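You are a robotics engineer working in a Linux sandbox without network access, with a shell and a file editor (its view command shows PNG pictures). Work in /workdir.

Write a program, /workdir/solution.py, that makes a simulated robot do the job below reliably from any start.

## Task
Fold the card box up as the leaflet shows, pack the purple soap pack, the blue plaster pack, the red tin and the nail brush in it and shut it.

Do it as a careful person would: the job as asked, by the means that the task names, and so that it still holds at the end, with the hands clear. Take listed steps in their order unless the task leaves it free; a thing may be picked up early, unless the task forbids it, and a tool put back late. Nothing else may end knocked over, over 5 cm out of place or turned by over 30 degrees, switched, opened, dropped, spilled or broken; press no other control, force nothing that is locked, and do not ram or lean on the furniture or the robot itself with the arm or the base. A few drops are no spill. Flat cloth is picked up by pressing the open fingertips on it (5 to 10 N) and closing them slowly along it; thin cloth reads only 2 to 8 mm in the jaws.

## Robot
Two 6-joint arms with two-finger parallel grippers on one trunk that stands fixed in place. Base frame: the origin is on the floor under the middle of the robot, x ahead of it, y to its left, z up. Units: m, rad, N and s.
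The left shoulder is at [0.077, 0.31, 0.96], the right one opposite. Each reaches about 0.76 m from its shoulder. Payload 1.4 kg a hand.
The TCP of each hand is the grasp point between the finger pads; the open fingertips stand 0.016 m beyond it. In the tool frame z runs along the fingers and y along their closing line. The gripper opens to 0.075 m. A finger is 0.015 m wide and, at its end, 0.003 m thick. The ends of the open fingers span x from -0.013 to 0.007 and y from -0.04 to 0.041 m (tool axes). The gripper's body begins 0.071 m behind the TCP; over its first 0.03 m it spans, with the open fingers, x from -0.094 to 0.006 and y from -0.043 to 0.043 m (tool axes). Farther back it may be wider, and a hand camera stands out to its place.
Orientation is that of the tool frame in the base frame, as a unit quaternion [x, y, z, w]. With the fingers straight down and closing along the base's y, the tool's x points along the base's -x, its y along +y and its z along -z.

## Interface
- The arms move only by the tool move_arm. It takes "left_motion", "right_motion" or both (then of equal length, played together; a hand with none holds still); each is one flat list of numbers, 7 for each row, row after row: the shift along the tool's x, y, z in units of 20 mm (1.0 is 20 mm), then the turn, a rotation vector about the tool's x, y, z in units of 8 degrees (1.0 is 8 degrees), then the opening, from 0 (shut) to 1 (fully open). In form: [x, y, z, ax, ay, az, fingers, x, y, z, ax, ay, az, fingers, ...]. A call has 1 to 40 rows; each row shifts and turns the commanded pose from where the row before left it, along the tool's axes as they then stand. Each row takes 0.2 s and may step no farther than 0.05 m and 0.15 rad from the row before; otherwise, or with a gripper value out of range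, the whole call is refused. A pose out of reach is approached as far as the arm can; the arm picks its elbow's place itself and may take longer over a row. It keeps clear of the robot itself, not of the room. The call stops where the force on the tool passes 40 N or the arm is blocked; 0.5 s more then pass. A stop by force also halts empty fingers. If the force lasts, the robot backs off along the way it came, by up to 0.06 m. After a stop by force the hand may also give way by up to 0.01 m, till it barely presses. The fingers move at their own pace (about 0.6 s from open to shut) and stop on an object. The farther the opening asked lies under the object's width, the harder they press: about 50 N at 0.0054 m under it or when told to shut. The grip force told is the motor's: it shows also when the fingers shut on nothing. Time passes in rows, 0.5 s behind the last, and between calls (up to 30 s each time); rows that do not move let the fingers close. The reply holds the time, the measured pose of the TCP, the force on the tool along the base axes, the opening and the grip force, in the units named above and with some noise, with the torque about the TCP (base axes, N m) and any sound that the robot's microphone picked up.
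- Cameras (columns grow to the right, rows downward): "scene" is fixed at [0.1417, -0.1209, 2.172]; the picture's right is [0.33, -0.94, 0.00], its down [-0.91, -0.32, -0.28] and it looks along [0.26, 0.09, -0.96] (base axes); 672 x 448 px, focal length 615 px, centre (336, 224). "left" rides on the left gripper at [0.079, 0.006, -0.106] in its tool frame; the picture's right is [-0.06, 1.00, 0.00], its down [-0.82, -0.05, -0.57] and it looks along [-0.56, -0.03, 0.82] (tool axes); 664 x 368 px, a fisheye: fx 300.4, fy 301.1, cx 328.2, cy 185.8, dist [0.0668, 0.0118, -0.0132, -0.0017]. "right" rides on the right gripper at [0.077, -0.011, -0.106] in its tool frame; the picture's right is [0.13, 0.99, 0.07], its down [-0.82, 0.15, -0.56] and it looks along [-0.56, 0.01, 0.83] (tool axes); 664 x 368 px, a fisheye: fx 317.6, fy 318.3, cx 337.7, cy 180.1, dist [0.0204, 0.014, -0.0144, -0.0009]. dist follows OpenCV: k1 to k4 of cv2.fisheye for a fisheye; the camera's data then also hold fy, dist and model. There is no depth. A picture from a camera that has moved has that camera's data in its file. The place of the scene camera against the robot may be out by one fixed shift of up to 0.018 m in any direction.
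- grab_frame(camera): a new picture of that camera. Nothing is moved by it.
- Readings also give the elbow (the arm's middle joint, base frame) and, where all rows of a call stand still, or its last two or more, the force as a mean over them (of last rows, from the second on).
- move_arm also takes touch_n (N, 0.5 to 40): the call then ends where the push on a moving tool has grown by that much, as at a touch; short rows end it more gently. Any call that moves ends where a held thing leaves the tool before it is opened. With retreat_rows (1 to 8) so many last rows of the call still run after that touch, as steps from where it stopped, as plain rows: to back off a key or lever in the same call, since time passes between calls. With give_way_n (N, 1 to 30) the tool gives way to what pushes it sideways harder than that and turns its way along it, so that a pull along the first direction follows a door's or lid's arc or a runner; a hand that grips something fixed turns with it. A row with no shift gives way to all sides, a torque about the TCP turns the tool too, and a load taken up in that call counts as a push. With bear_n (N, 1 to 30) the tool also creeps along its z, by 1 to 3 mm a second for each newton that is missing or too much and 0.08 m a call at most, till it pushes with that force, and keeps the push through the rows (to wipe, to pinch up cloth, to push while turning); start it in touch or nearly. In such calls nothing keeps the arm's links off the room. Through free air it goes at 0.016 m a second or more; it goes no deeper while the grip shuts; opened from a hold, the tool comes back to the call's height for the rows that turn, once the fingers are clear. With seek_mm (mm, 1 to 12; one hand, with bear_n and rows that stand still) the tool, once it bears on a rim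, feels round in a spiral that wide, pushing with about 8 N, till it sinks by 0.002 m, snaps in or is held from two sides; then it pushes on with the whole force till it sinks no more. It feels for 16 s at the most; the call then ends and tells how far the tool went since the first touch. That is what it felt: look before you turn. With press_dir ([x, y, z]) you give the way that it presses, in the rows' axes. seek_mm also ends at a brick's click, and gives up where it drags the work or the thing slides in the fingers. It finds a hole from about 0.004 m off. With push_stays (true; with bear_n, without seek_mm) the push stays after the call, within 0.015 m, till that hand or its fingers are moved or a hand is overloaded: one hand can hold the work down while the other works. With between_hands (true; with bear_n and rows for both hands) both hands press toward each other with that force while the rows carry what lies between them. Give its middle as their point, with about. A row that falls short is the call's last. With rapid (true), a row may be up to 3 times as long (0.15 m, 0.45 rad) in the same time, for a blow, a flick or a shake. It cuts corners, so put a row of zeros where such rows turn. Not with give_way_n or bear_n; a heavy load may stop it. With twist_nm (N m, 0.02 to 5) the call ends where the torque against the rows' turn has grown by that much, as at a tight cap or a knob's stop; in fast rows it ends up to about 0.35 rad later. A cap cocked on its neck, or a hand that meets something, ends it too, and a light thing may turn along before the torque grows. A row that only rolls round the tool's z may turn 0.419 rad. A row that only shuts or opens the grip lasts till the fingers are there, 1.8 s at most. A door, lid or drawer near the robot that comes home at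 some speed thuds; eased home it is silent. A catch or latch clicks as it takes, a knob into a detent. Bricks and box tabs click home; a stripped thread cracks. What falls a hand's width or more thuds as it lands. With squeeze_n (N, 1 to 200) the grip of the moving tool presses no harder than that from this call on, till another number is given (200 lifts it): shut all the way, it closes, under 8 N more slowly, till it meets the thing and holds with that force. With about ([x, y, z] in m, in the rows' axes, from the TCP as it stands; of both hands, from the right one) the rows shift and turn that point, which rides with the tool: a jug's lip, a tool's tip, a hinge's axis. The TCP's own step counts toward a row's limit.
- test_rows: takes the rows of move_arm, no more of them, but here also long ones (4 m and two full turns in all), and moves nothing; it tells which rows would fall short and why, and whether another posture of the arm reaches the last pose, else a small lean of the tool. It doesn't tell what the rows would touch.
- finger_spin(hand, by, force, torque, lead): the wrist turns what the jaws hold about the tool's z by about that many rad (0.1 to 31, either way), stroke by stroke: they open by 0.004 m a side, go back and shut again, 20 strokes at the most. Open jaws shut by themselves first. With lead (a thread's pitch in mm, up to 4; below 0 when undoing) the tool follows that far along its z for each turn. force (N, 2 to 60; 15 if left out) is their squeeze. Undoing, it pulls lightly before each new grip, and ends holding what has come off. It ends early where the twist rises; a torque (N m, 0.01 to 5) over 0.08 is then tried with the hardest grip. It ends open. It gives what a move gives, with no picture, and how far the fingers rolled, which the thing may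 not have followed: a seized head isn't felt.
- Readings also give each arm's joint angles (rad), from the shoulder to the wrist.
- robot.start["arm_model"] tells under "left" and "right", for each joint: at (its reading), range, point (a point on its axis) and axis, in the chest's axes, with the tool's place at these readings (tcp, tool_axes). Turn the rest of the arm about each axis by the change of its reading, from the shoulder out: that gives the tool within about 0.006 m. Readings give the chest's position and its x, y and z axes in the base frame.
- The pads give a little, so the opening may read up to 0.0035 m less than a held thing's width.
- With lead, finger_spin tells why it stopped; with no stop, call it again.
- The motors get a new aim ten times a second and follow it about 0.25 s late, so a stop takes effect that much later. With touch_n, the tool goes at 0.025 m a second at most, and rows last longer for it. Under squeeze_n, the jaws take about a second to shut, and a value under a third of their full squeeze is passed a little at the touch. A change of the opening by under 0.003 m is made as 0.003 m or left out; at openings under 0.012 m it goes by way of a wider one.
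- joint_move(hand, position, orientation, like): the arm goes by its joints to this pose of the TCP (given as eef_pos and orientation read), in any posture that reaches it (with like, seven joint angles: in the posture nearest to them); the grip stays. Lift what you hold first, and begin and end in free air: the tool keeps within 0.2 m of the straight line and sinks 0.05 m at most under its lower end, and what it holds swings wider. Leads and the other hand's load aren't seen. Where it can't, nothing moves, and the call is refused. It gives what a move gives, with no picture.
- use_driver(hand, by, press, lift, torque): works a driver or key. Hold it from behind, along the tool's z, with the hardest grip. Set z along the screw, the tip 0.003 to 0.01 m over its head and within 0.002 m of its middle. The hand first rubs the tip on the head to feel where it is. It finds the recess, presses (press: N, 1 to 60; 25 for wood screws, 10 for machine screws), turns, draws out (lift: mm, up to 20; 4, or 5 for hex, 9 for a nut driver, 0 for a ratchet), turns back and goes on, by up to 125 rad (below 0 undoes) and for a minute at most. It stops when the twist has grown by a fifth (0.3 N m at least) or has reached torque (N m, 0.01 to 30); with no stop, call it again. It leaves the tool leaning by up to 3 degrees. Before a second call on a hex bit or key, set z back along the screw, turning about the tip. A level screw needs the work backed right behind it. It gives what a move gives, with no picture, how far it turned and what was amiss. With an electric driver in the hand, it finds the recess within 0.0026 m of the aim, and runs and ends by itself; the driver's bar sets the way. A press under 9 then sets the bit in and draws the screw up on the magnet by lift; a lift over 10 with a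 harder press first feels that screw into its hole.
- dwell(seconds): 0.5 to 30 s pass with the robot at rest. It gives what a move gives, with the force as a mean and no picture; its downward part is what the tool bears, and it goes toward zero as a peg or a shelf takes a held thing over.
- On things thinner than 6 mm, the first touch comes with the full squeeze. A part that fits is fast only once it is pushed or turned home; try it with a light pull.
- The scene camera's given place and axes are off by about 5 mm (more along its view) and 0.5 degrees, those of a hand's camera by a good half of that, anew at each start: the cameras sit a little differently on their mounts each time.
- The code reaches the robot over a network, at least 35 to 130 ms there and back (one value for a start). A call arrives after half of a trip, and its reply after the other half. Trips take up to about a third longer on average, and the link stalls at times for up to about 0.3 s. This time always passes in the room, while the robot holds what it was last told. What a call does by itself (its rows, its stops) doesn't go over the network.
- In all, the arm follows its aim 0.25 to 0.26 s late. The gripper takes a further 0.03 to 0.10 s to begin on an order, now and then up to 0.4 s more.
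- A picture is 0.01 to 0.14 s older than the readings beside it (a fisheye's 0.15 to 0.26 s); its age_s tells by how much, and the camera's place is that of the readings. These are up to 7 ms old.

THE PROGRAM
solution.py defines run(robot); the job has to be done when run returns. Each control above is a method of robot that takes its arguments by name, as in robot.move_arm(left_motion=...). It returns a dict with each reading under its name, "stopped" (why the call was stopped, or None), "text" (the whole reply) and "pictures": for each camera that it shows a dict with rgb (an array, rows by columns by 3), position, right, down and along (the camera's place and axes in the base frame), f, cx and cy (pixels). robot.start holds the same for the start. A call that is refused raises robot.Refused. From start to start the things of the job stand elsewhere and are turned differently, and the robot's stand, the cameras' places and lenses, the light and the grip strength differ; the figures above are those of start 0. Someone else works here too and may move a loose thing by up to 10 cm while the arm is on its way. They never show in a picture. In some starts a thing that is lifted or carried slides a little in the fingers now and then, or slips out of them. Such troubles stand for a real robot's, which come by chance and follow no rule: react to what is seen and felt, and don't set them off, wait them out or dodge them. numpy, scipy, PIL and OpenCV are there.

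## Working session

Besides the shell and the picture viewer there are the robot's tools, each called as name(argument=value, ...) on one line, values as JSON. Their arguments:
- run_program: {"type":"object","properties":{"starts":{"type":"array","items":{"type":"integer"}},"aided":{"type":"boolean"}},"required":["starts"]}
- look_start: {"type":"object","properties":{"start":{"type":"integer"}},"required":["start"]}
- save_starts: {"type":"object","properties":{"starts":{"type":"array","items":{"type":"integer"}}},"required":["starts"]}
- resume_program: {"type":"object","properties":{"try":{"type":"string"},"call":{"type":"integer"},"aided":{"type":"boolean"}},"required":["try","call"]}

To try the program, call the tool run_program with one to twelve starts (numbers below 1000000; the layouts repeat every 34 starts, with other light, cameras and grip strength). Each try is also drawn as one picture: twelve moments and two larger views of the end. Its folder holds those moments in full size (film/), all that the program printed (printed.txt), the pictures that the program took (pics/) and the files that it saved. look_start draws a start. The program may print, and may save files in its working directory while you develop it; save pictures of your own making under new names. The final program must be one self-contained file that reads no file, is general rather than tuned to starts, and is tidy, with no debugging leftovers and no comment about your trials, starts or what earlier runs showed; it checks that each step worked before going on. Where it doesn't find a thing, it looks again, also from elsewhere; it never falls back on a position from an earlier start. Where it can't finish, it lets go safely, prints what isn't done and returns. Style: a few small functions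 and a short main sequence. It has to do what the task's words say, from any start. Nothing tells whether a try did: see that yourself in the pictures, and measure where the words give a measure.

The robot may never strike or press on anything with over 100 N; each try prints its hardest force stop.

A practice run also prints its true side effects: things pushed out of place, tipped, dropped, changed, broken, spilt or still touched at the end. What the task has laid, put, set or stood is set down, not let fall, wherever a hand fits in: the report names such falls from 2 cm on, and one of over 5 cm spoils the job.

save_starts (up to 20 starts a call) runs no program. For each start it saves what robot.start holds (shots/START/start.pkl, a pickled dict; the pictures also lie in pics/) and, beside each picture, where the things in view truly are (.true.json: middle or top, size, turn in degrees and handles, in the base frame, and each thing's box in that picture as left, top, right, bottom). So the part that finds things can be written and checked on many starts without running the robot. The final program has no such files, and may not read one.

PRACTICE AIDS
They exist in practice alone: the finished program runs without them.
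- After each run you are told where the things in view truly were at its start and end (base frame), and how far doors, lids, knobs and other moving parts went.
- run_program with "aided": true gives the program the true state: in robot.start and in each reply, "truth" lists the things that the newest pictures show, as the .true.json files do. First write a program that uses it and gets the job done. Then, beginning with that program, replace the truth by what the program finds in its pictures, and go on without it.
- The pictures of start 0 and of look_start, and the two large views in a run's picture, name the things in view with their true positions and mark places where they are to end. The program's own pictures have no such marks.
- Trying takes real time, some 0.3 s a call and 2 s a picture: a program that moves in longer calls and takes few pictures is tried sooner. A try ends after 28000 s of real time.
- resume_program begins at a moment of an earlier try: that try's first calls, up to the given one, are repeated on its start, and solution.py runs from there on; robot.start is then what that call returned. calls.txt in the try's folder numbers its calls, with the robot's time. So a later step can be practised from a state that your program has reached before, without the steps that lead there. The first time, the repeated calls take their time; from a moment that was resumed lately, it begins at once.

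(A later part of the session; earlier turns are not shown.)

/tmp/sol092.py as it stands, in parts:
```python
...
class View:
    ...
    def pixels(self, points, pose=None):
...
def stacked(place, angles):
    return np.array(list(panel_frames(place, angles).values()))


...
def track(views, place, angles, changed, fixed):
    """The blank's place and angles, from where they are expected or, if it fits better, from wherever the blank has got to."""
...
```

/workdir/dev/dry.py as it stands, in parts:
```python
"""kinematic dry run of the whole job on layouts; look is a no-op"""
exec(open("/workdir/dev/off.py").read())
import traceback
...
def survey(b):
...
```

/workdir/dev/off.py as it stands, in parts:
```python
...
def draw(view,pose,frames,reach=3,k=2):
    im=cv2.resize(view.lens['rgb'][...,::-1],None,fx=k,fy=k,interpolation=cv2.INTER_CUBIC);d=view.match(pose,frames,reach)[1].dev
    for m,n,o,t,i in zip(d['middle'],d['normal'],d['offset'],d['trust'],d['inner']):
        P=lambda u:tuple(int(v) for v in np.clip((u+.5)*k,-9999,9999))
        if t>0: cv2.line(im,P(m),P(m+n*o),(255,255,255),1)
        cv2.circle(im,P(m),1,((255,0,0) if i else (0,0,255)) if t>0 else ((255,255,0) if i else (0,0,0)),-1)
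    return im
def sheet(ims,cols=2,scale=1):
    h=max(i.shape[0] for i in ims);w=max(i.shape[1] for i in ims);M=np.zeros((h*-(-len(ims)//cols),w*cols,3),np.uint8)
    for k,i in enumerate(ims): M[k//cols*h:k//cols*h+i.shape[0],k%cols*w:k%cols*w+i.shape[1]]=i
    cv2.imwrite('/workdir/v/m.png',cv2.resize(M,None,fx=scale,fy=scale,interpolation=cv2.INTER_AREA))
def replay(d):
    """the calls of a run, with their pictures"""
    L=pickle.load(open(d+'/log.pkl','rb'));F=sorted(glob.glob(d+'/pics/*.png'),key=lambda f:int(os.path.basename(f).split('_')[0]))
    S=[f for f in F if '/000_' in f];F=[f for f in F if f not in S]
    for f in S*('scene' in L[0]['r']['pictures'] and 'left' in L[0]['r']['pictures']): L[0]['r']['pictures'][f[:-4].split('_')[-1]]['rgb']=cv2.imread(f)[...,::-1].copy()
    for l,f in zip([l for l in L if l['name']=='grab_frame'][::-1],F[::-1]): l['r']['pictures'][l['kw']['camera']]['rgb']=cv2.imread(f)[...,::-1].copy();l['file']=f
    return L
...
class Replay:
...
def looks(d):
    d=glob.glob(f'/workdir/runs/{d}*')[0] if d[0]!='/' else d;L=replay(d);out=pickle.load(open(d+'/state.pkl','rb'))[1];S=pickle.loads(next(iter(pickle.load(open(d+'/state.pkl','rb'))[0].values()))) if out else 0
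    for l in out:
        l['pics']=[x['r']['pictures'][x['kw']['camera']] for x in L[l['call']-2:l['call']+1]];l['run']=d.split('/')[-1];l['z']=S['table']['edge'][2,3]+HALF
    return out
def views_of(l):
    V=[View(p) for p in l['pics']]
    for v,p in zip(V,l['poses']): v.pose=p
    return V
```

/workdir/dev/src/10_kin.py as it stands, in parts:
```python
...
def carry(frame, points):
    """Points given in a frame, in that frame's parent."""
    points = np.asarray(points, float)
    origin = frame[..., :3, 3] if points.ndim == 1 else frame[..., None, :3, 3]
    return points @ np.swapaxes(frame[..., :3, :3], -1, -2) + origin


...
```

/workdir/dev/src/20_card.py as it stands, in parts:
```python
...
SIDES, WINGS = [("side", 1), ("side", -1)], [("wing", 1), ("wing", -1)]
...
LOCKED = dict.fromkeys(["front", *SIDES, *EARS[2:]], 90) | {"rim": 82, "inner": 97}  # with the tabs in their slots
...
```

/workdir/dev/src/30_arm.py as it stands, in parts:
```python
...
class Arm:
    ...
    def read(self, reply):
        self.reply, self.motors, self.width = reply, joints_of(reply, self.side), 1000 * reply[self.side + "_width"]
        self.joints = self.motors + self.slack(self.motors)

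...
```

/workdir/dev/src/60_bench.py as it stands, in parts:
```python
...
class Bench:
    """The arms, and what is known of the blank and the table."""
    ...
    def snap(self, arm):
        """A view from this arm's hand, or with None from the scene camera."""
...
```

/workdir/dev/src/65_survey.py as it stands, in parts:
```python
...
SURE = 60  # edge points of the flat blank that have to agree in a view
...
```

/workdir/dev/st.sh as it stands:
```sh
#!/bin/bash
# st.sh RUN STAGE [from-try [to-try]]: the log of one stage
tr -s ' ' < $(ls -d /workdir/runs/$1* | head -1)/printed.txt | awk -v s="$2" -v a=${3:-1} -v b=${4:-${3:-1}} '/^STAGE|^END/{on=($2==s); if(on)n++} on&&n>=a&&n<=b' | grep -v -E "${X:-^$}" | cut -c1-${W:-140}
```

```bash
cd /workdir/dev; cat src/40_sight.py
```

```text
# ---------------------------------------------------------------- pictures

GREEN, WARM, BRIGHT, RED = range(4)  # the layers of a view


def edge_marks(gap=8):
    """Points along all panels' outlines, with the panel's number and the direction that leads off it."""
    marks = []
    for number, outline in enumerate(OUTLINE.values()):
        for a, b in zip(outline, np.roll(outline, 1, axis=0)):
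            out, count = unit(np.cross(b - a, Z)), int(length(b - a) / gap)
            out *= np.sign(out @ (a - outline.mean(0)))
            marks += [(number, a + (b - a) * (k + 0.5) / count, out) for k in range(count)]
    return map(np.array, zip(*marks))


MARK_PANEL, MARK_POINT, MARK_OUT = edge_marks()
SLABS = np.array([(outline.min(0) - HALF * Z, outline.max(0) + HALF * Z) for outline in OUTLINE.values()])


def each(frames, points, weight=1):
    """Every point (weight 1) or direction (weight 0) carried by its own frame."""
    return np.einsum("nij,nj->ni", frames[:, :3, :3], points) + weight * frames[:, :3, 3]


def first_hit(eye, points, frames, margin=0):
    """How far the rays from the eye through these points go till they meet each panel."""
    back = inverse(frames)
    start, rays = carry(back, eye)[:, None], unit(points - eye) @ np.swapaxes(back[:, :3, :3], 1, 2) + 1e-9
    low, high = (SLABS[:, :1] - margin - start) / rays, (SLABS[:, 1:] + margin - start) / rays
    enter, leave = np.minimum(low, high).max(-1), np.maximum(low, high).min(-1)
    return np.where((enter < leave) & (enter > 0), enter, np.inf)


class View:
    """A picture, as colour ratios that don't depend on the light, and the pose of its camera."""

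    def __init__(self, picture):
        self.lens, self.pose = picture, np.eye(4)
        self.pose[:3] = np.c_[picture["right"], picture["down"], picture["along"], 1000 * np.array(picture["position"])]
        rgb = cv2.GaussianBlur(picture["rgb"].astype(np.float32), (0, 0), 0.7)
        r, g, b = np.moveaxis(np.log(rgb + 8), -1, 0)
        self.layers = np.dstack([2 * g - r - b, r - b, g, rgb[..., 0] - rgb[..., 1]])

    def pixels(self, points, pose=None):
        x, y, z = np.moveaxis(carry(inverse(self.pose if pose is None else pose), points), -1, 0)
        lens, scale = self.lens, 1 / np.maximum(z, 1)
        if "dist" in lens:
            off = np.hypot(x, y) + 1e-9
            angle = np.minimum(np.arctan2(off, z), 1.4)
            scale = angle * np.polyval([*lens["dist"][::-1], 1], angle**2) / off
        return np.stack([lens["cx"] + lens["f"] * scale * x, lens["cy"] + lens.get("fy", lens["f"]) * scale * y], axis=-1) - 0.5

    def at(self, pixels):
        """The layers at these pixels (a table of them); not a number outside the picture."""
        if not pixels.size:
            return np.empty((*pixels.shape[:2], 4))
        return cv2.remap(self.layers, pixels.astype(np.float32), None, cv2.INTER_LINEAR, borderValue=(np.nan,) * 4)

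    def edges(self, pose, frames):
        """The card's edges in sight: panel, point on it, point in the room, the way off the edge, and whether card lies behind."""
        frame, eye = frames[MARK_PANEL], pose[:3, 3]
        out, ray = each(frame, MARK_OUT, 0), each(frame, MARK_POINT) - eye
        across = unit(np.cross(np.cross(out, frame[:, :3, 2]), ray))
        across *= np.sign((across * out).sum(-1))[:, None]
        local = MARK_POINT + np.where((across * frame[:, :3, 2]).sum(-1) > 0, HALF, frame[:, 2, 2] - HALF)[:, None] * Z
        points = each(frame, local)
        hits = first_hit(eye, points + across * (1 + 2 * length(ray) / self.lens["f"])[:, None], frames)
        hits[MARK_PANEL, np.arange(len(points))] = np.inf
        behind, inner = frames[hits.argmin(0)], np.isfinite(hits.min(0))
        apart = abs(((points - behind[:, :3, 3]) * behind[:, :3, 2]).sum(-1)) > 8
        seen = ~inner | apart & (hits.min(0) > length(ray))
        return MARK_PANEL[seen], local[seen], points[seen], across[seen], inner[seen]

    def match(self, pose, frames, reach):
        """Seek each edge within reach (mm). Gives how well they agree, and a function that tells the misses (pixels) of another state."""
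        panel, local, points, across, inner = self.edges(pose, frames)
        middle = self.pixels(points, pose)
        normal = self.pixels(points + across, pose) - middle
        pitch, normal = np.maximum(length(normal) * reach / 10, 0.8), unit(normal)
        line = self.at(middle[:, None] + (pitch[:, None] * np.arange(-13, 14))[..., None] * normal[:, None])
        change = np.nan_to_num(line[:, 6:] - line[:, :-6])
        to_table = np.minimum(change[..., GREEN] / 0.15, -change[..., WARM] / 0.25)
        on_card = (np.minimum(line[:, 6:], line[:, :-6])[..., RED] > 6) & (abs(change[..., WARM]) < 0.3)
        strength = np.where(inner[:, None], abs(change[..., BRIGHT]) / 0.2 * on_card, to_table)
        slope = np.nan_to_num(np.where(inner[:, None], np.diff(line[..., BRIGHT]), np.minimum(np.diff(line[..., RED]), 0))) ** 2
        spot = np.argmax(np.minimum(strength, 2) * (1 - np.linspace(-0.7, 0.7, 21) ** 2), axis=1)[:, None]
        near = spot + np.arange(6)
        weights = np.take_along_axis(slope, near, 1) + 1e-9
        offset = pitch * (np.average(near, 1, weights) - 12.5)
        trust = np.clip(2 * np.take_along_axis(strength, spot, 1)[:, 0] - 0.8, 0, 1)
        inside, outside = line[:, 7], line[:, 19]
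        amiss = np.maximum(inside[:, RED] < -5, np.where(inner, 0.3, 0.8) * (outside[:, RED] > 6) * (outside[:, WARM] > 0.5))
        agreement = (1 + amiss) * trust * np.exp(-(offset / (2.5 * pitch)) ** 2) - amiss
        use, weight = trust > 0, trust * np.where(inner, 0.4, 1)

        def misses(pose, frames):
            moved = self.pixels(each(frames[panel[use]], local[use]), pose) - middle[use]
            miss = (moved * normal[use]).sum(-1) - offset[use]
            return weight[use] * miss / np.hypot(1.5 * pitch[use], miss)

        misses.dev = dict(panel=panel, local=local, middle=middle, normal=normal, offset=offset, trust=trust, inner=inner, points=points)
        return agreement, misses


def stacked(place, angles):
    return np.array(list(panel_frames(place, angles).values()))


def agreement(views, place, angles, reach=4):
    frames = stacked(place, angles)
    return sum(view.match(view.pose, frames, reach)[0].sum() for view in views)


def adjust(views, model, spread, reaches):
    """The values (expected within spread) for which model(values), camera poses and panel frames, best fits the views; their covariance."""
    values = np.zeros(len(spread))
    for reach in reaches:
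        poses, frames = model(values * spread)
        matches = [view.match(pose, frames, reach)[1] for view, pose in zip(views, poses)]

        def misses(values):
            poses, frames = model(values * spread)
            return np.concatenate([2 * match(pose, frames) for match, pose in zip(matches, poses)] + [values])

        fit = least_squares(misses, values, max_nfev=5)
        values = fit.x
    return values * spread, inverse(fit.jac.T @ fit.jac) * np.outer(spread, spread)


def search(probes, place, spans, steps, contrast):
    """The place, within spans of x, y and turn from this one, where the probes (a view, points inside, points outside) show most contrast."""

    def score(places):
        seen = [[view] + [view.at(view.pixels(carry(places, points))) for points in pair] for view, *pair in probes if len(pair[0])]
        return sum(np.clip(np.nan_to_num(contrast(view, a, a - b)), -0.3, 1).mean(-1) for view, a, b in seen) + np.zeros(len(places))

    spans, steps = np.array(spans, float), np.array(steps, float)
    for _ in range(3):
        dx, dy, yaw = np.array(list(product(*(np.arange(-span, span + 1e-3, gap) for span, gap in zip(spans, steps))))).T
        places = shift(dx, dy) @ place @ turn(Z, yaw)
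        scores = np.concatenate([score(part) for part in np.array_split(places, len(places) // 1000 + 1)])
        place, spans, steps = places[np.argmax(scores)], np.minimum(spans, 1.5 * steps), steps / 2
    return place


def seek_card(views, place, angles, spans, gap):
    """A rough search for the blank, folded by these angles."""
    probes = []
    for view in views:
        *_, points, across, inner = view.edges(inverse(place) @ view.pose, stacked(np.eye(4), angles))
        probes.append((view, *((points + way * gap * across)[~inner][::3] for way in (-0.7, 0.7))))
    return search(probes, place, spans, (gap, gap, 0.3 * gap), lambda view, inside, d: np.minimum(-d[..., GREEN] / 0.15, d[..., WARM] / 0.25))


def align(view, place):
    """From one view of the flat blank near this place: how many edge points agree, the camera's pose against the blank, its covariance."""
    pose, flat = inverse(place) @ view.pose, stacked(np.eye(4), {})
    values, doubt = adjust([view], lambda v: ([pose @ nudge(v[:3], v[3:])], flat), np.repeat((20.0, 4), 3), (30, 16, 8, 4, 2))
    pose = pose @ nudge(values[:3], values[3:])
    return view.match(pose, flat, 2)[0].sum(), pose, doubt


def refine(views, place, angles, doubts):
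    """Fit the place and the angles in doubt to the views, of which all but the first may be a little off. Gives the agreement, too."""
    loose = [name for name in doubts if abs(angles[name]) > 2]

    def state(v):
        return shift(*v[:3]) @ place @ turn(Z, v[3]), angles | {name: angles[name] + more for name, more in zip(loose, v[4:])}

    def model(v):
        return [view.pose @ nudge(*off) for view, off in zip(views, v[4 + len(loose):].reshape(-1, 2, 3))], stacked(*state(v))

    slips = [(0.3, 0.15)] + [(1.5, 0.15)] * (len(views) - 1)
    values, _ = adjust(views, model, np.r_[8, 8, 1, 3, [doubts[name] for name in loose], np.repeat(slips, 3)], (12, 6, 3))
    poses, frames = model(values)
    return sum(view.match(pose, frames, 3)[0].sum() for view, pose in zip(views, poses)), *state(values)


def trimmed(view, place, angles):
    """The blank's place as this view alone has it, if that fits much better: far out, an arm is off by more than its calibration tells."""
    off = adjust([view], lambda v: ([view.pose], stacked(shift(*v) @ place, angles)), np.array([6, 6, 1.5]), (24, 24, 12, 6, 3))[0]
    return max(place, shift(*off) @ place, key=lambda at: agreement([view], at, angles) + 20 * (at is place))


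def guesses(name):
    """States to try when this crease is in doubt."""
    if name == "lid":
        return [{"back": back, "lid": lid} for back, lid in product(range(20, 91, 7), range(0, 92, 7))]
    if name == "inner":
        return [{"front": front, "rim": 50, "inner": inner} for front, inner in product(range(30, 87, 7), range(0, 71, 7))]
    return [{name: angle} for angle in range(0, 117, 4)]


def track(views, place, angles, changed, fixed):
    """The blank's place and angles, from where they are expected or, if it fits better, from wherever the blank has got to."""
    doubts, fits = {name: 4 if name in changed else 1.5 for name in HINGE if name not in fixed}, []
    for state in [angles, angles | {"tilt": 1 - angles["tilt"]}] if 15 < angles["back"] < 60 else [angles]:
        for start in (place, seek_card(views, place, state, (132, 132, 54), 12)):
            if fits and length(stacked(start, state)[:, :3, 3] - stacked(*fits[-1][1:])[:, :3, 3]).max() < 10:
                break
            fit = refine(views, start, state, doubts)
            for name in filter(doubts.get, changed):
                _, at, now = fit
                best = max([{}, *guesses(name)], key=lambda guess: agreement(views, at, now | guess) - 5 * bool(guess))
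                if best:
                    fit = max(fit, refine(views, at, now | best, doubts), key=lambda other: other[0] + 6 * (other is fit))
            fits.append(fit)
    return max(fits, key=lambda fit: fit[0] + 10 * (fit is fits[0]))[1:]
```

```bash
cd /workdir/dev; cat > /tmp/s119.py <<'E'
exec(open('/workdir/dev/off.py').read())
L=replay('/workdir/runs/095_start119');r=Replay(L);b=Bench(r)
_al=align
def align(v,p):
    o=_al(v,p);print('%.0f'%o[0],end=' ');return o
_c=calibrate
def calibrate(b,a):
    print('\ncal',a.side,r.k);o=_c(b,a);print('->',o,a.zero,r.k);return o
_ag=agreement
def agreement(*a,**k):
    o=_ag(*a,**k);print('agree',o,r.k);return o
_p=np.percentile
def P(x,q):
    o=_p(x,q)
    if q==90: print('p90',o)
    return o
np.percentile=P
try: survey(b)
except Exception as e: print(repr(e))
print(b.place)
E
timeout 550 ./py /tmp/s119.py
```

```text
115 131 167 116 131 167 
cal left 10
54 54 105 76 126 122 145 145 162 162 119 119 143 143 136 135 148 148 130 130 131 131 117 117 145 144 p90 1.7479954150490464
-> True [-1.4 -0.2  0.   2.6  4.   2. ] 51

cal right 51
160 160 135 135 127 127 124 124 108 108 115 115 135 135 116 116 121 121 124 124 112 112 135 135 135 136 p90 0.9967231895351695
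-> True [-1.  -0.3 -0.7  0.1  1.7  0.6] 91
agree 41.909969352007735 92
117 130 169 117 130 169 
cal left 102
44 44 164 164 126 126 154 154 135 135 155 155 131 131 149 149 135 133 175 175 124 124 120 120 136 136 p90 1.4872667536820443
-> True [-1.5 -0.3  0.3  2.5  4.   2.2] 142

cal right 142
163 163 112 112 129 129 134 134 102 102 116 116 137 137 121 53 119 119 124 124 135 135 106 106 140 140 p90 1.0128093129069813
-> True [-1.  -0.2 -0.7  0.1  1.7  0.5] 182
agree 43.02427658160357 183
114 131 169 114 131 169 
cal left 193
48 48 147 147 157 157 135 135 154 154 128 128 134 135 137 137 122 122 123 123 133 133 174 174 140 140 p90 1.4388727674508788
-> True [-1.5 -0.2  0.1  2.6  4.   2.1] 233

cal right 233
163 163 112 112 129 129 137 136 101 101 116 116 137 137 121 53 118 118 124 124 136 136 106 106 139 140 p90 0.9350518948595998
-> True [-1.  -0.2 -0.7  0.1  1.7  0.6] 273
agree 31.567242971906786 274
Trouble("the hands' cameras don't agree on the blank")
[[   1.    -0.3    0.   477.6]
 [   0.3    1.     0.  -254.2]
 [   0.     0.     1.   746.6]
 [   0.     0.     0.     1. ]]
```

```bash
cd /workdir/dev; cat > /tmp/ed.py <<'E'
import sys
sys.path.insert(0,'/workdir/dev'); from rep import rep
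rep('65','''            if all(calibrate(bench, arm) for arm in bench.arms) and all(agreement([bench.snap(arm)], bench.place, {}) > SURE for arm in bench.arms):
                return
''','''            if all(calibrate(bench, arm) for arm in bench.arms):
                if agreement([bench.snap(owner) for owner in (None, *bench.arms)], bench.place, {}) > 2.5 * SURE:
                    return
''')
E
./py /tmp/ed.py; for s in 16 17 18 19 20; do X='insist|travel|release|lift' W=170 ./st.sh 095_start131 $s 1 3; done; X='xxxx' W=190 ./st.sh 095_start131 25 1 1
```

```text
STAGE 16 twist w+ 120 t1374 #600 box=462,-68/-4 fr=90 ri=80 in=99 ba=34 s+=89 e++=90 e+-=90 s-=92 e-+=90 e--=90
 SLIDE 470,-70/-4 > 420,-60/10
 chose __init__ l s- 0 0 -1 sc14 0s
 look #605 moved 2,2/0 z747.1 err 3,0/0.1 1s
 take #606 |l -98,-2,23 e-2,-2,-4 F0,1,-2 w35.9
 grip #607 box=462,-67/-3t1 s-=91 |l -98,-2,22 e-2,-2,-4 F0,1,-2 w2.1
 lead #608 box=417,-55/11t2 |l -141,-17,23 e4,0,-4 F-1,0,1 w2.1
 look #614 moved 4,3/1 z747.5 err 0,-2/0.2 2s
 chose __init__ l w+ 0 -70 1 sc14 pin 0,0,2 29s
 look #619 moved 1,-1/-0 z745.5 err 2,-2/0.0 1s
 press #620 |r -4,-1,11 e-4,-1,-2 F0,0,2 w2.1
 press #621 |r -2,0,2 e-2,0,0 F0,0,-12 w2.1
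 look #626 moved 0,1/0 z746.3 err 2,-1/0.1 1s
 take #627 ba=32 |l 110,209,65 e-1,2,-5 F0,0,0 w61.9
 grip #628 box=415,-55/12 ba=16 li=8 w+=48 |l 103,207,68 e-8,0,-2 F0,-1,-3 w2.7
 lead #629 ba=31 li=-3 w+=69 |l 97,197,87 e-3,5,-7 F0,1,5 w2.1
 look #637 moved -4,-1/0 z746.0 w+~56 err 0,-1/-0.5 3s
STAGE 17 twist w- 120 t1446 #637 box=415,-55/12 fr=90 ri=80 in=99 ba=31 li=-2 s+=89 w+=56 e++=90 e+-=90 s-=91 e-+=90 e--=90
 SLIDE 421,-57/11 > 420,-60/2
 chose __init__ l s- 0 0 -1 sc14 0s
 look #642 moved 3,1/0 z746.9 err 2,-1/0.0 1s
 take #643 |l -98,0,25 e-1,0,-2 F0,0,0 w35.7
 grip #644 box=416,-55/11t1 |l -98,0,25 e-1,0,-2 F0,0,0 w2.1
 lead #645 box=417,-56/3t1 |l -95,11,25 e2,-1,-2 F0,0,0 w2.1
 look #651 moved 3,1/0 z746.0 err 0,-2/-0.3 1s
 chose __init__ l w- -25 70 -1 sc14 pin 0,0,2 25s
 look #656 moved 2,-2/0 z745.7 err 2,-3/-0.2 1s
 press #657 |r -2,1,14 e-2,1,0 F0,0,0 w2.1
 press #658 |r -3,0,1 e-3,0,0 F0,0,-11 w2.1
 look #663 moved 1,2/-0 z745.6 err 3,-2/-0.2 1s
 take #664 ba=29 |l -114,234,71 e-3,1,-3 F-1,1,3 w61.7
 grip #665 box=417,-59/2 ba=18 w-=49 |l -104,234,75 e7,1,2 F-4,3,4 w2.5
 lead #666 box=416,-57/2 ba=30 w-=69 |l -100,225,93 e0,5,-5 F-2,1,4 w2.1
 look #674 moved -2,0/-1 z746.1 w-~56 err -1,-1/0.1 3s
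STAGE 18 twist fl 122 t1519 #674 box=416,-57/2 fr=90 ri=80 in=99 ba=29 li=-2 s+=89 w+=56 e++=90 e+-=90 s-=91 w-=56 e-+=90 e--=90
 chose __init__ l fl 30 -20 1 sc14 pin 0,-20,2 0s
 look #679 moved 2,-1/-0 z745.4 err 2,-2/-0.3 1s
 press #680 |r -2,-20,12 e-2,0,-1 F1,0,1 w2.1
 press #681 |r -2,-21,2 e-2,-1,0 F0,0,-11 w1.7
 look #686 moved 0,0/0 z745.6 err 2,-2/0.3 1s
 take #687 |l -31,286,94 e-1,2,0 F1,-1,-2 w61.9
 grip #688 li=0 fl=56 |l -30,281,94 e0,-3,1 F0,1,-1 w2.1
 lead #689 box=415,-56/3 fl=71 |l -32,264,113 e-2,2,0 F1,0,-3 w2.1
 look #697 moved -3,2/0 z747.1 fl~61 err 1,-1/-0.4 3s
STAGE 19 flatten w+ 160 t1568 #697 box=415,-56/3 fr=90 ri=80 in=99 ba=25 fl=60 s+=89 w+=56 e++=90 e+-=90 s-=91 w-=56 e-+=90 e--=90
 chose flatten l 0 60 40 0 sc8 pin 0,210,2 1s
 look #702 moved 1,-1/-0 z747.1 err 1,-2/-0.2 2s
 press #703 box=415,-50/3t22 li=-1 fl=59 |r -3,208,11 e-3,-2,-3 F0,0,0 w2.1
 press #704 box=415,-48/3t25 li=0 |r -2,212,4 e-2,2,3 F2,0,-13 w1.5
 look #709 moved 1,2/0 z746.4 err 2,-5/-0.1 2s
 flatten #710 |l 143,226,13 e-3,1,-5 F0,0,0 w0.0
 flatten #711 w+=128 |l 83,227,18 e14,2,5 F-3,-1,-3 w0.0
 flatten #717 w+=104 |l 129,224,72 e-4,-1,-4 F0,0,-1 w0.0
 look #724 moved -2,-2/0 z746.8 w+~102 err 1,-2/-0.4 3s
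STAGE 20 flatten w- 160 t1650 #724 box=415,-56/3 fr=90 ri=80 in=99 ba=25 li=-1 fl=58 s+=89 w+=104 e++=90 e+-=90 s-=91 w-=56 e-+=90 e--=90
 SLIDE 423,-59/2 > 420,-60/-14
 chose __init__ l s- 0 0 -1 sc14 0s
 look #729 moved 3,0/0 z746.3 err 3,-2/0.1 2s
 take #730 |l -98,-2,26 e-1,-2,0 F0,0,-3 w35.9
 grip #731 box=416,-57/2t1 |l -98,-1,25 e-1,-1,-2 F0,0,-2 w2.1
 lead #732 box=413,-58/-13t1 |l -98,24,25 e-2,-2,-2 F1,1,-3 w2.1
 look #738 moved -1,1/-0 z746.6 err 0,-1/0.5 2s
 chose flatten l -15 20 40 0 sc12 pin 50,170,2 32s
 look #743 moved 2,0/0 z746.0 err 2,-1/-0.0 2s
 press #744 box=413,-52/-14t22 ba=24 |r 48,166,10 e-2,-4,-4 F0,-1,2 w2.1
 press #745 box=414,-51/-14t24 li=0 |r 45,172,3 e-5,2,1 F-1,-1,-10 w1.5
 look #750 moved 0,1/-0 z745.9 err 2,-5/0.2 2s
 flatten #751 |l -150,240,17 e-5,0,-2 F0,0,2 w0.0
 flatten #752 w-=130 |l -93,240,9 e-23,0,-5 F3,0,0 w0.0
 flatten #762 w-=79 |l -134,239,74 e-2,-1,-1 F0,0,1 w0.0
 look #769 moved -2,-1/0 z746.8 w-~93 BAD err -1,-1/0.6 w-=93(79) 2s
STAGE 25 shut t1908 #824 box=408,-57/-15 fr=90 ri=80 in=99 ba=24 li=-1 fl=58 s+=89 w+=104 e++=81 e+-=90 s-=91 w-=79 e-+=86 e--=90
 chose swing_lid l 70 -20 1 sc14 0s
 chose swing_lid r 35 0 60 sc14 0s
 look #830 moved -2,2/-0 z746.7 err 1,-1/0.1 e++=87(81) 2s
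 look #835 moved 0,-1/-0 z747.5 err 1,-2/0.1 e++=86(81) 1s
 swing_lid #836 |r -2,-87,25 e-2,-1,0 F0,0,0 w0.0
 swing_lid #837 box=408,-59/-16 ba=61 li=3 e++=87 e-+=88 soap=358,-75,755/76 plas=427,-95,754/165 tin=459,-36,754/-117 nail=386,-3,754/-16 |l -3,153,68 e-3,0,-2 F1,-1,0 w72.9
 swing_lid #838 ba=90 li=22 w+=103 e++=90 s-=90 e-+=90 |l -4,71,71 e-4,-1,2 F1,-4,-2 w73.1 |r -1,-87,25 e-1,-1,0 F0,3,0 w0.0
 swing_lid #839 box=411,-60/-17t1 li=40 soap=360,-75,756/74t1 plas=429,-97,755/163t1 tin=463,-39,757/-118t1 nail=391,-4,757/-17t1 |l 1,62,69 e1,0,4 F1,-5,-2 w72.9 |r 0,-88,25 e0,-2,0 F0,4,0 
 swing_lid #840 box=418,-67/-22t1 ba=91 e++=93 e-+=93 soap=366,-78,756/70t1 plas=432,-105,754/158t1 tin=471,-51,756/-123t1 nail=402,-9,756/-22t1 |l 12,63,73 e12,6,13 F2,-9,-7 w72.7 |r 1,-91,
 swing_lid #841 box=418,-67/-22 soap=366,-78,755/69 plas=432,-106,754/158 tin=471,-51,754/-123 nail=403,-9,754/-22 |l 13,65,71 e13,8,12 F2,-5,-8 w73.1 |r 1,-90,25 e1,-4,0 F0,3,-3 w0.0
 swing_lid #842 box=414,-73/-22 soap=362,-83,755/69 plas=428,-111,754/158 tin=467,-56,754/-123 nail=398,-14,754/-22 |r -3,-127,148 e-3,-1,-2 F0,-1,2 w0.0
 chose tuck_flap r 0 -1 sc14 0s
 travel #843 fl=68 |r -2,-41,151 e-2,0,-3 F0,0,4 w60.5
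 look #847 moved -7,-11/-6 z747.1 BAD err -16,-2/1.1 li=57(40) fl=59(68) e++=86(93) e-+=86(93) 1s
 tuck_flap #848 box=411,-76/-23 ba=90 li=42 fl=78 s-=89 w-=75 e-+=92 nail=397,-18,754/-23 |r 4,-31,136 e4,25,26 F0,-1,-11 w60.1 |l 9,69,72 e8,1,12 F0,0,0 w73.1
 tuck_flap #849 box=411,-78/-23 li=41 fl=122 w-=74 nail=396,-19,754/-23 |r 7,-5,103 e7,28,15 F0,1,-7 w59.8 |l 8,65,74 e7,-3,14 F0,-3,0 w72.9
 tuck_flap #850 fl=116 nail=396,-20,754/-23 |r 7,-3,96 e7,33,20 F1,0,-6 w60.1 |l 7,64,74 e7,-4,14 F0,-3,1 w72.9
 tuck_flap #851 box=410,-78/-23 fl=103 |r 8,-1,91 e8,37,27 F1,0,-8 w60.1 |l 7,64,74 e7,-4,14 F0,-3,1 w72.9
 tuck_flap #852 box=410,-79/-23 fl=86 nail=395,-21,754/-23 |r 8,-4,88 e8,39,26 F0,0,-14 w66.6 |l 7,63,74 e6,-6,14 F0,-1,0 w73.1
 tuck_flap #853 li=36 fl=68 |r 7,-3,95 e7,44,27 F0,1,-21 w73.3 |l 7,65,76 e6,-3,16 F2,-3,-3 w72.9
 tuck_flap #854 box=410,-80/-23 ba=91 li=24 |r 6,7,108 e6,54,33 F-1,-2,-29 w73.9 |l 7,75,83 e6,7,23 F5,-9,-9 w72.7
 tuck_flap #855 ba=90 li=27 |r 6,6,104 e6,54,44 F0,-1,-27 w73.3 |l 7,73,82 e7,4,22 F4,-7,-6 w72.9
 insist #856 |r 6,7,104 e6,55,44 F0,0,-28 w73.3
 insist #857 |r 7,7,104 e7,55,44 F1,0,-29 w73.3
 insist #858 |r 6,7,103 e6,55,43 F1,0,-30 w73.3
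 insist #859 fl=69 |r 6,7,103 e6,55,43 F1,1,-30 w73.3
 insist #860 |r 6,7,103 e6,56,42 F1,1,-31 w73.5
 insist #861 |r 6,7,103 e6,56,43 F1,1,-33 w73.5
 insist #862 li=28 |r 7,7,102 e7,55,42 F1,2,-34 w73.5
 insist #863 nail=395,-22,754/-23 |r 6,6,101 e6,54,41 F1,2,-35 w73.5
 tuck_flap #865 box=388,-127/-22 ba=86 li=21 fl=70 nail=373,-68,754/-22 |r 3,-29,118 e3,19,8 F-1,-3,-5 w72.5 |l 9,66,80 e9,-2,20 F0,0,0 w73.1
 release #866 box=388,-128/-22 nail=372,-69,754/-22 |l -23,103,100 e0,-1,-1 F-1,1,1 w73.1
 travel #867 box=364,-290/-21 ba=42 li=19 fl=65 e-+=91 nail=348,-231,754/-21 |r 53,-391,260 e-2,-1,1 F0,0,-1 w71.4
 look #872 e++=91 soap=312,-301,755/70 plas=379,-328,754/159 tin=417,-272,754/-123 moved 49,-132/-0 z747.6 li~14 BAD err 1,87/-0.2 ba=83(42) li=14(19) fl=88(65) e++=86(91) w-=81(74) e-+=86(9
```

```bash
cd /workdir/runs; for d in 08[5-9]_* 09*_*; do tr -s ' ' < $d/printed.txt | awk -v d=$d '/^STAGE/{on=($2==19||$2==20)} on&&/chose flatten/{c=$0} on&&/flatten #.* w[-+]=/{f=f" / "$0} on&&/look.*w[-+]~/{print d, c; print "   ", f; print "   ", $0; f=""}' | sed -e 's/flatten #[0-9]* //g; s/box=[^ ]* //g; s/ w0.0//g; s/moved [^ ]* z[^ ]*//; s/chose flatten//' | cut -c1-150; done | paste - - - | sed -e 's/\t/ /g' | tr -s ' ' | sed -e 's/|[lr] -\?[0-9]*,[0-9]*,[6-9][0-9] e[^ ]* F[^ ]*//' | cut -c1-190
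```

```text
087_start111 l 0 60 40 0 sc14 pin -50,210,2 0s / w+=127 |l 82,226,21 e11,1,5 F-3,-1,-2 / w+=64  look #644 w+~67 err 1,-23/-0.1 3s
087_start111 l 0 60 40 0 sc14 pin -50,210,2 0s / w+=150 |l 74,226,15 e3,1,-1 F-2,0,-3 / w+=84  look #667 w+~86 err 0,-23/-0.1 3s
087_start111 l 0 60 40 0 sc14 pin -50,210,2 0s / w+=150 |l 74,226,14 e3,1,-1 F-3,0,-1 / w+=84  look #690 w+~85 BAD err 0,-24/-0.1 2s
087_start111 l 0 60 40 0 sc14 pin -50,210,2 0s / w+=152 |l 74,226,14 e3,1,-1 F-3,0,-2 / w+=84 e-+=88  look #713 w+~86 BAD err 0,-25/-0.0 2s
087_start111 l 0 60 40 0 sc14 pin -50,210,2 0s / w+=151 |l 73,226,15 e2,1,-1 F-2,0,-2 / w+=84  look #736 w+~86 BAD err 1,-24/-0.0 2s
090_start103 l 0 60 40 0 sc14 pin -50,210,2 0s / w+=128 |l 81,228,19 e11,3,5 F-4,-1,-1 / w+=102  look #648 w+~103 err 1,-1/-0.0 3s
090_start103 l -15 -40 40 0 sc5 pin 0,170,2 33s / w-=130 |l -90,242,11 e-20,2,-2 F3,0,-2 / w-=104  look #692 w-~104 err 2,-28/-0.1 3s
090_start104 l 0 60 40 0 sc8 pin -50,210,2 4s / w+=128 |l 82,227,18 e13,2,5 F-4,-1,-2 / w+=104  look #603 w+~104 BAD err -2,-19/0.4 w-=72(57) 3s
090_start104 l -15 60 40 0 sc14 pin 0,170,2 2s / w-=149 |l -77,239,14 e-8,-1,0 F4,1,2 / w-=95  look #627 w-~94 err -2,-21/0.3 3s
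090_start110 r 0 -60 40 0 sc14 pin 0,170,2 35s / w+=149 |r 76,224,14 e6,-1,1 F-3,1,-2 / w+=95  look #663 w+~95 err 2,0/0.3 3s
090_start110 r 0 80 40 0 sc12 pin 50,170,2 4s / w-=127 |r -81,225,21 e-12,0,7 F-1,-1,-7 / w-=76 |r -189,230,224 e-56,5,148 F-12,-5,-22 look #697 w-~78 err 1,-2/0.4 3s
090_start110 r 0 80 40 0 sc11 pin 0,170,2 3s / w-=146 |r -77,226,15 e-7,1,2 F3,0,-3 / w-=104  look #724 w-~106 err 3,0/-0.4 2s
091_start109 l 0 60 40 0 sc14 pin -50,210,2 0s / w+=133 |l 81,227,18 e11,2,4 F-4,-1,-2 / w+=104  look #743 w+~104 err 0,-21/-0.1 2s
091_start109 l -15 80 40 0 sc9 pin 50,170,2 76s / w-=136 |l -80,240,16 e-11,0,2 F3,0,-2 / w-=104  look #796 w-~103 err 0,-26/0.2 2s
091_start112 l 0 80 40 0 sc14 pin -50,240,2 0s / w+=129 |l 80,228,18 e11,3,5 F-4,-1,-1 / w+=104  look #592 w+~105 err -2,-26/0.4 3s
091_start112 l -15 60 40 0 sc14 pin 0,170,2 1s / w-=150 |l -77,240,14 e-7,0,0 F3,1,-1 / w-=104  look #617 w-~102 err -1,-25/0.3 2s
091_start114 l 0 60 40 0 sc14 pin -50,210,2 0s / w+=130 |l 82,228,18 e13,3,4 F-4,-1,-2 / w+=104  look #634 w+~105 err 2,-22/-0.3 3s
091_start114 l -15 60 40 0 sc13 pin 50,170,2 79s / w-=148 |l -77,239,14 e-8,-1,1 F3,1,-2 / w-=96  look #685 w-~95 err 1,-26/0.5 2s
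091_start117 r 15 -80 40 0 sc12 pin -50,210,2 2s / w+=130 |r 81,243,15 e12,3,2 F-3,1,-2 / w+=104  look #666 w+~102 err -2,-20/0.4 2s
091_start117 r -15 -60 25 0 sc7 pin 50,240,2 2s / w-=136 |r -78,243,17 e-9,3,3 F2,-1,-2 / w-=98  look #693 w-~99 err -1,0/0.6 2s
091_start126 l 0 60 40 0 sc14 pin -50,210,2 0s / w+=128 |l 82,227,18 e13,2,4 F-3,-1,-2 / w+=104  look #693 w+~104 err 1,-2/-0.2 2s
091_start126 l -15 -80 25 0 sc5 pin 50,170,2 2s / w-=146 |l -75,240,15 e-6,0,1 F2,0,-4 / w-=92  look #717 w-~92 err 0,-2/-0.1 3s
092_start113 l 0 40 40 0 sc12 pin -50,210,2 0s / w+=143 |l 78,227,17 e8,2,3 F-3,-1,0 / w+=104  look #666 w+~106 err -2,-22/-0.2 fl=54(59) 3s
092_start113 l -15 80 25 0 sc14 pin 0,170,2 104s / w-=130 |l -83,242,15 e-13,2,1 F3,0,-5 / w-=103  look #722 w-~103 err -1,-26/0.1 fl=53(59) 2s
092_start115 l 0 60 40 0 sc14 pin -50,210,2 0s / w+=128 |l 82,227,19 e13,2,5 F-3,-1,-2 / w+=104  look #617 w+~105 err -2,-23/0.2 2s
092_start115 l 0 60 40 0 sc13 pin 0,170,2 1s / w-=151 |l -78,226,14 e-8,1,1 F2,0,-3 / w-=102  look #643 w-~101 err 0,-23/0.2 3s
092_start128 l 0 40 40 0 sc13 pin -50,210,2 0s / w+=132 |l 83,224,17 e14,-1,4 F-4,-1,-1 / w+=104  look #602 w+~105 err -1,-23/-0.5 2s
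092_start128 r 0 80 25 -25 sc6 pin 0,240,2 5s / w-=113 |r -90,225,11 e-21,0,-3 F4,-1,-2 / w+=105 w-=69  look #633 w-~70 err -1,-26/-0.6 3s
092_start128 l -15 60 40 0 sc14 pin 0,170,2 2s / w-=152 |l -75,239,11 e-6,-1,-2 F3,1,-1 / w-=93  look #656 w-~92 err 0,-23/-0.6 3s
095_start102 r 15 -40 40 0 sc12 pin -50,170,2 29s / w+=130 |r 89,239,12 e20,-1,-2 F-3,1,-2 / w+=104  look #654 w+~104 err 0,-21/-0.2 3s
095_start102 r 0 80 40 0 sc11 pin 0,170,2 2s / w-=130 |r -81,223,18 e-11,-2,4 F3,0,-2 / w-=104  look #681 w-~105 err 1,-21/-0.2 3s
095_start116 l 0 40 40 0 sc12 pin -50,210,2 0s / w+=144 |l 79,226,15 e10,1,2 F-4,-1,1 / w+=104  look #596 w+~106 err -1,-24/0.1 2s
095_start116 r 0 80 25 -25 sc6 pin 0,240,2 2s / w-=113 |r -90,225,11 e-21,0,-2 F4,-1,-3 / w-=69  look #627 w-~68 err -2,-26/0.2 3s
095_start116 l -15 60 40 0 sc14 pin 0,170,2 1s / w-=149 |l -76,241,14 e-6,1,0 F3,1,2 / w-=94  look #652 w-~93 err -1,-24/0.2 3s
095_start131 l 0 60 40 0 sc8 pin 0,210,2 1s / w+=128 |l 83,227,18 e14,2,5 F-3,-1,-3 / w+=104  look #724 w+~102 err 1,-2/-0.4 3s
095_start131 l -15 20 40 0 sc12 pin 50,170,2 32s / w-=130 |l -93,240,9 e-23,0,-5 F3,0,0 / w-=79  look #769 w-~93 BAD err -1,-1/0.6 w-=93(79) 2s
```

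```bash
cd /workdir/dev; cat > /tmp/w.py <<'E'
exec(open('/workdir/dev/off.py').read())
LK=looks('095_start131')
for l in LK:
  if l['no'] in (769,724) or 769<l['no']<836:
    V=views_of(l);n=('wing',-1) if l['no']!=724 else ('wing',1)
    print(l['no'],l['a0'][n],l['a1'][n])
    if l['no'] in (769,724):
      for v in V: print('  ',np.array([agreement([v],l['p1'],l['a1']|{n:a}) for a in range(64,117,4)]).round())
l=[l for l in LK if l['no']==769][0];V=views_of(l)
ims=[]
for v in V:
    im=draw(v,v.pose,stacked(l['p1'],l['a1']),k=4);c=(v.pixels(carry(l['p1'],(-60,210,60)))*4).astype(int);x,y=max(c[0]-300,0),max(c[1]-250,0);ims.append(im[y:y+500,x:x+600])
sheet(ims,3)
E
./py /tmp/w.py
```

```text
724 92.6 102.28757732677488
   [194. 197. 197. 199. 199. 200. 203. 207. 210. 213. 212. 207. 202. 199.]
   [173. 173. 175. 175. 175. 177. 189. 192. 196. 199. 199. 192. 189. 189.]
   [ 99. 100. 101. 102. 106. 115. 120. 143. 149. 162. 154. 146. 144. 142.]
769 92.6 92.54588564556504
   [258. 262. 269. 273. 272. 274. 269. 266. 262. 260. 260. 259. 259. 258.]
   [152. 163. 166. 173. 178. 175. 171. 170. 180. 177. 176. 176. 176. 176.]
   [148. 148. 148. 148. 148. 150. 151. 152. 168. 163. 153. 149. 147. 146.]
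774 92.54588564556504 92.68079627282012
788 92.68079627282012 84.2952741008486
802 84.2952741008486 82.90842817169809
816 82.90842817169809 80.48443812274174
830 80.48443812274174 81.80849536172033
835 81.80849536172033 82.51991894112888
```

View /workdir/v/m.png

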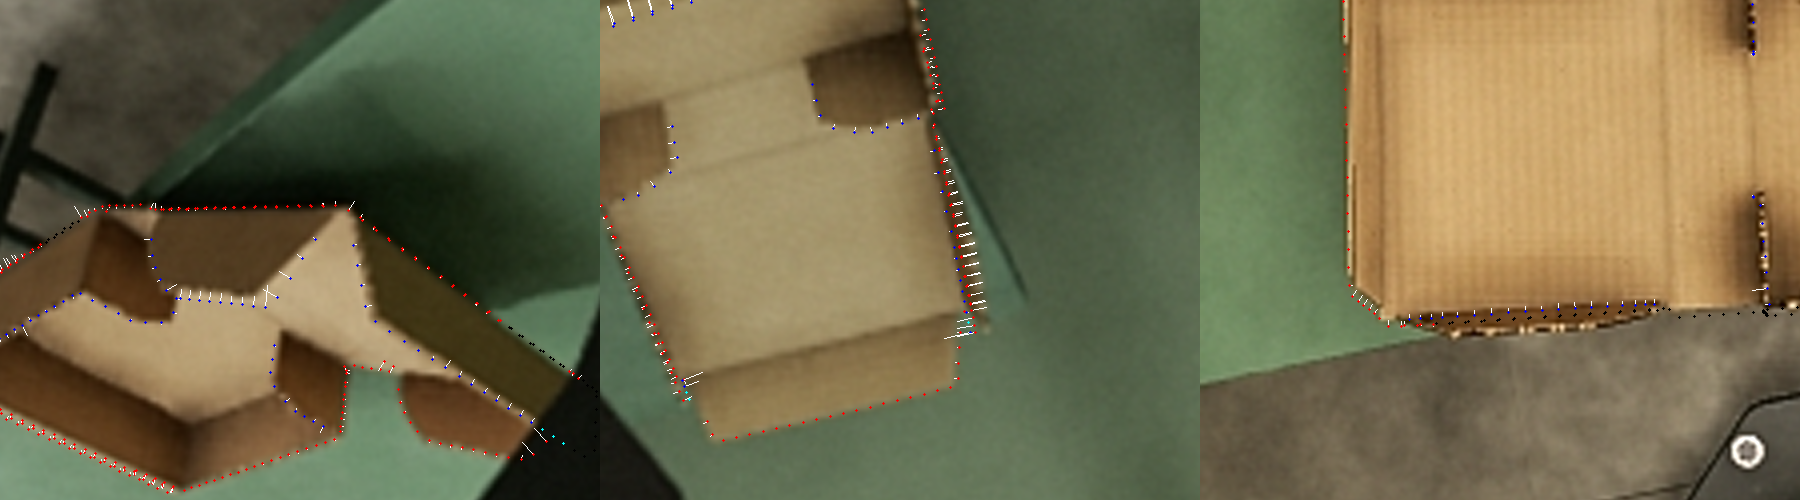

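```bash
cd /workdir/dev; cat > /tmp/w2.py <<'E'
exec(open('/workdir/dev/off.py').read())
for run in sys.argv[1:]:
  LK=looks(run);o=run+' '
  for l,nx in zip(LK,LK[1:]):
    if l['a0']['tilt'] and len(nx['changed'])==1 and nx['changed'][0] in WINGS:
      n=nx['changed'][0];V=views_of(l)
      p,a=track(V,l['p0'],l['a0']|{n:92.6},(n,),LOCKED)
      o+=f" {a[n]:.0f}({l['T'][n]:.0f})"
      m=('wing',-n[1])
      if l['T'][m]>80:
        p,a=track(V,l['p0'],l['a0']|{m:92.6},(m,),LOCKED);o+=f" [{a[m]:.0f}({l['T'][m]:.0f})]"
  print(o,flush=True)
E
./py /tmp/w2.py 087_start111 090_start110 092_start128 095_start116 095_start131 > /tmp/o1 & ./py /tmp/w2.py 090_start103 091_start117 091_start126 092_start113 095_start102; wait; cat /tmp/o1
```

```text
090_start103  57(56) 54(56) [102(102)]
091_start117  58(58) 56(56) [105(104)]
091_start126  55(56) 46(45) [104(104)]
092_start113  55(56) 45(46) [105(104)]
095_start102  55(57) 56(56) [101(104)]
087_start111  55(56) 68(64) 83(84) 83(84) 84(84)
090_start110  71(57) 56(56) [94(95)] 76(76) [93(95)]
092_start128  57(57) 44(45) [106(104)] 70(69) [104(104)]
095_start116  55(57) 46(46) [106(104)] 70(69) [105(104)]
095_start131  53(56) 54(56) [101(104)]
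```

```bash
cd /workdir/runs; for d in 09[0-5]_*; do tr -s ' ' < $d/printed.txt | awk -v d=$d '/^STAGE/{on=($2==25)} on&&/^ (swing_lid|tuck_flap)/{match($0,/ e[-0-9]+,[-0-9]+,[-0-9]+/); o=o (($1!=p)?" |":"") substr($0,RSTART,RLENGTH);p=$1} END{if(o)print d,o}' | sed 's/ e/ /g; s/_start/_/'; done | cut -c1-200; X='xxxx' W=150 ./../dev/st.sh 095_start116 25 1 1 | sed 's/ soap=.*\(|[lr].*|\)/ \1/'; grep -c "STAGE 26" 09[0-5]_*/printed.txt | grep -v :0
```

```text
090_103  | -3,-2,-1 -2,2,-4 -1,-1,5 3,-1,5 3,-2,5 3,-1,3 -1,0,-3 | -2,1,0 0,2,2 -2,4,-1 -2,4,-2 1,6,1 2,12,-1 3,13,-4 3,13,-5 -4,3,-3
090_104  | 0,-1,0 -4,3,-5 0,-1,5 2,-1,4 1,-2,3 1,-1,3 -1,0,-2 | -5,1,0 -3,3,3 -4,5,-1 -3,4,0 -3,5,-1 -2,12,-3 -1,14,-6 -1,14,-3 -3,4,-2
090_110  | 2,-2,-3 2,4,-3 0,2,3 -4,1,4 -4,0,5 -3,1,0 -1,0,-1 | 4,0,-2 3,2,1 4,3,-1 3,4,-1 3,6,-3 4,13,-4 4,14,-6 4,15,-3 0,3,-3
091_109  | 0,-4,1 -2,1,-2 -3,0,6 1,-2,7 1,-3,5 0,-1,2 -1,0,-1 | -4,1,2 -2,3,4 -3,4,0 -3,4,0 -1,5,1 4,13,-1 3,13,-3 4,14,-3 -4,4,-2
091_114  | 1,-2,0 -3,3,-6 -3,0,1 4,-1,4 3,-1,3 2,-1,2 1,-1,-3 | -2,1,-2 -1,1,1 -2,3,-3 -2,4,-2 0,3,-1 1,11,-3 2,14,-5 3,14,-2 -5,3,-5
091_117  | 1,0,1 4,2,-4 2,1,3 0,-2,5 0,-3,5 -1,-1,3 2,2,-3 | 5,2,-2 4,3,1 5,6,-2 5,6,-2 5,6,-4 2,13,-6 1,16,-8 0,16,-4 4,4,-5
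091_126  | 2,0,0 -5,1,-5 0,-1,5 2,-2,0 3,-3,1 2,-3,0 0,3,0 | -1,1,2 -1,3,3 -2,5,-2 -2,6,-1 -2,6,0 -1,11,-1 1,13,-6 1,14,-3 -2,6,-3
092_113  | -3,-3,-2 -2,4,-1 0,0,7 3,-2,6 3,-2,5 3,1,2 -2,0,-1 | -6,-1,-2 -4,3,0 -4,4,-1 -4,4,-1 -4,5,-3 -3,12,-5 -2,13,-7 -2,14,-3 -5,4,-4
092_115  | -3,-2,0 -5,3,-3 -5,-1,6 -1,-2,5 -1,-3,4 -1,0,1 -2,0,-1 | -3,-1,0 -1,4,4 -2,5,0 -2,5,0 -1,6,0 2,12,-2 1,12,-4 3,13,-4 -3,4,-2
092_128  | 0,-1,-2 -3,1,-6 0,-1,5 5,-2,4 5,-3,3 5,-1,0 -3,2,-3 | -4,3,0 -3,1,1 -4,4,-2 -4,5,-3 -3,5,-2 -1,12,-3 0,15,-6 1,15,-5 -5,4,-4
095_102  | 0,-1,-1 4,1,-4 2,-3,6 0,-2,5 0,-4,5 0,-2,3 1,0,-2 | 4,0,-1 3,2,2 4,4,-1 3,3,-2 2,5,-1 -1,11,-3 -4,13,-6 -3,14,-3 3,1,-2
095_116  | -2,-2,-2 -5,4,-5 1,0,6 3,-2,5 2,-2,3 2,0,1 0,2,-2 | -3,2,3 -2,3,2 -3,5,0 -3,5,0 -2,5,-1 0,12,-3 1,13,-2 1,13,-3 -3,3,-2
095_131  | -2,-1,0 -3,0,-2 -4,-1,2 1,0,4 12,6,13 13,8,12 -3,-1,-2 | 4,25,26 7,28,15 7,33,20 8,37,27 8,39,26 7,44,27 6,54,33 6,54,44 3,19,8 | -3,-2,-1 1,-2,-1 -2,0,-2 4,0,6 14,-6,29 17,11,10 0,-1,-2 | 
STAGE 25 shut t1745 #721 box=421,-67/10 fr=90 ri=82 in=97 ba=31 li=-1 fl=59 s+=89 w+=104 e++=89 e+-=90 s-=91 w-=94 e-+=88 e--=90
 chose swing_lid l 70 0 1 sc14 0s
 chose swing_lid r 35 0 60 sc14 0s
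 look #726 moved -2,2/-0 z744.8 err -1,0/0.1 1s
 look #731 moved 0,0/-0 z744.9 err -1,0/0.0 1s
 swing_lid #732 |r -2,-88,23 e-2,-2,-2 F0,1,-1 w0.0
 swing_lid #733 ba=63 li=2 fl=58 e-+=89 plas=456,-92,749/-170 tin=454,-14,748/71 nail=384,-33,751/9 |l -5,145,64 e-5,4,-5 F0,-2,0 w73.3
 swing_lid #734 ba=90 li=19 w+=103 e++=90 e-+=90 tin=455,-14,748/70 |l 1,71,75 e1,0,6 F0,-4,-1 w73.3 |r -3,-86,23 e-3,0,-2 F0,3,0 w0.0
 swing_lid #735 box=422,-67/9 li=40 plas=457,-92,749/-171 |l 3,61,69 e3,-2,5 F-1,-4,-3 w73.3 |r -3,-86,23 e-3,0,-2 F0,3,0 w0.0
 swing_lid #736 li=54 |l 2,55,62 e2,-2,3 F0,-5,-3 w73.3 |r -3,-86,23 e-3,0,-2 F0,3,0 w0.0
 swing_lid #737 li=55 |l 2,57,61 e2,0,1 F0,-1,-4 w73.3 |r -3,-87,23 e-3,-1,-2 F0,0,0 w0.0
 swing_lid #738 li=56 |r 0,-124,148 e0,2,-2 F0,-1,1 w0.0
 chose tuck_flap r 0 -1 sc14 0s
 look #743 moved 2,2/-1 z743.0 err 0,1/-0.0 1s
 tuck_flap #744 li=60 |r -3,-54,113 e-3,2,3 F1,0,-2 w60.0 |l -2,57,60 e1,2,-1 F0,-1,0 w73.3
 tuck_flap #745 ba=86 li=69 fl=105 |r -2,-30,90 e-2,3,2 F0,4,-1 w60.0 |l -3,55,60 e0,0,-1 F0,-3,1 w73.3
 tuck_flap #746 li=76 fl=108 |r -3,-32,76 e-3,5,0 F1,3,-1 w60.0 |l -3,55,60 e0,0,-1 F0,-3,1 w73.7
 tuck_flap #747 ba=87 li=82 |r -3,-34,63 e-3,5,0 F0,3,-1 w60.0 |l -3,55,60 e0,0,-1 F0,-3,1 w73.3
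 tuck_flap #748 li=83 fl=99 |r -2,-37,61 e-2,5,-1 F0,1,-5 w66.9 |l -4,55,60 e-1,0,-2 F0,-1,1 w73.3
 tuck_flap #749 fl=92 |r 0,-36,65 e0,12,-3 F0,0,-2 w74.1 |l -4,55,60 e-1,0,-2 F0,-1,1 w73.3
 tuck_flap #750 li=84 |r 1,-34,74 e1,13,-2 F0,0,-1 w73.7 |l -4,55,60 e-1,0,-2 F0,-1,1 w73.3
 tuck_flap #751 ba=88 li=95 fl=85 |r 1,-36,57 e1,13,-3 F0,0,-3 w73.7 |l -3,55,60 e0,0,-1 F0,-1,1 w73.3
 tuck_flap #753 |r -3,-45,108 e-3,3,-2 F1,-1,0 w73.7 |l -2,55,61 e1,0,-1 F0,1,1 w73.3
 release #754 |l -6,95,103 e-2,0,-3 F0,1,1 w73.3
 look #760 moved -2,-1/0 z745.3 li~91 err -2,0/0.6 e++=82(90) e-+=83(90) 2s
090_start110/printed.txt:8
```

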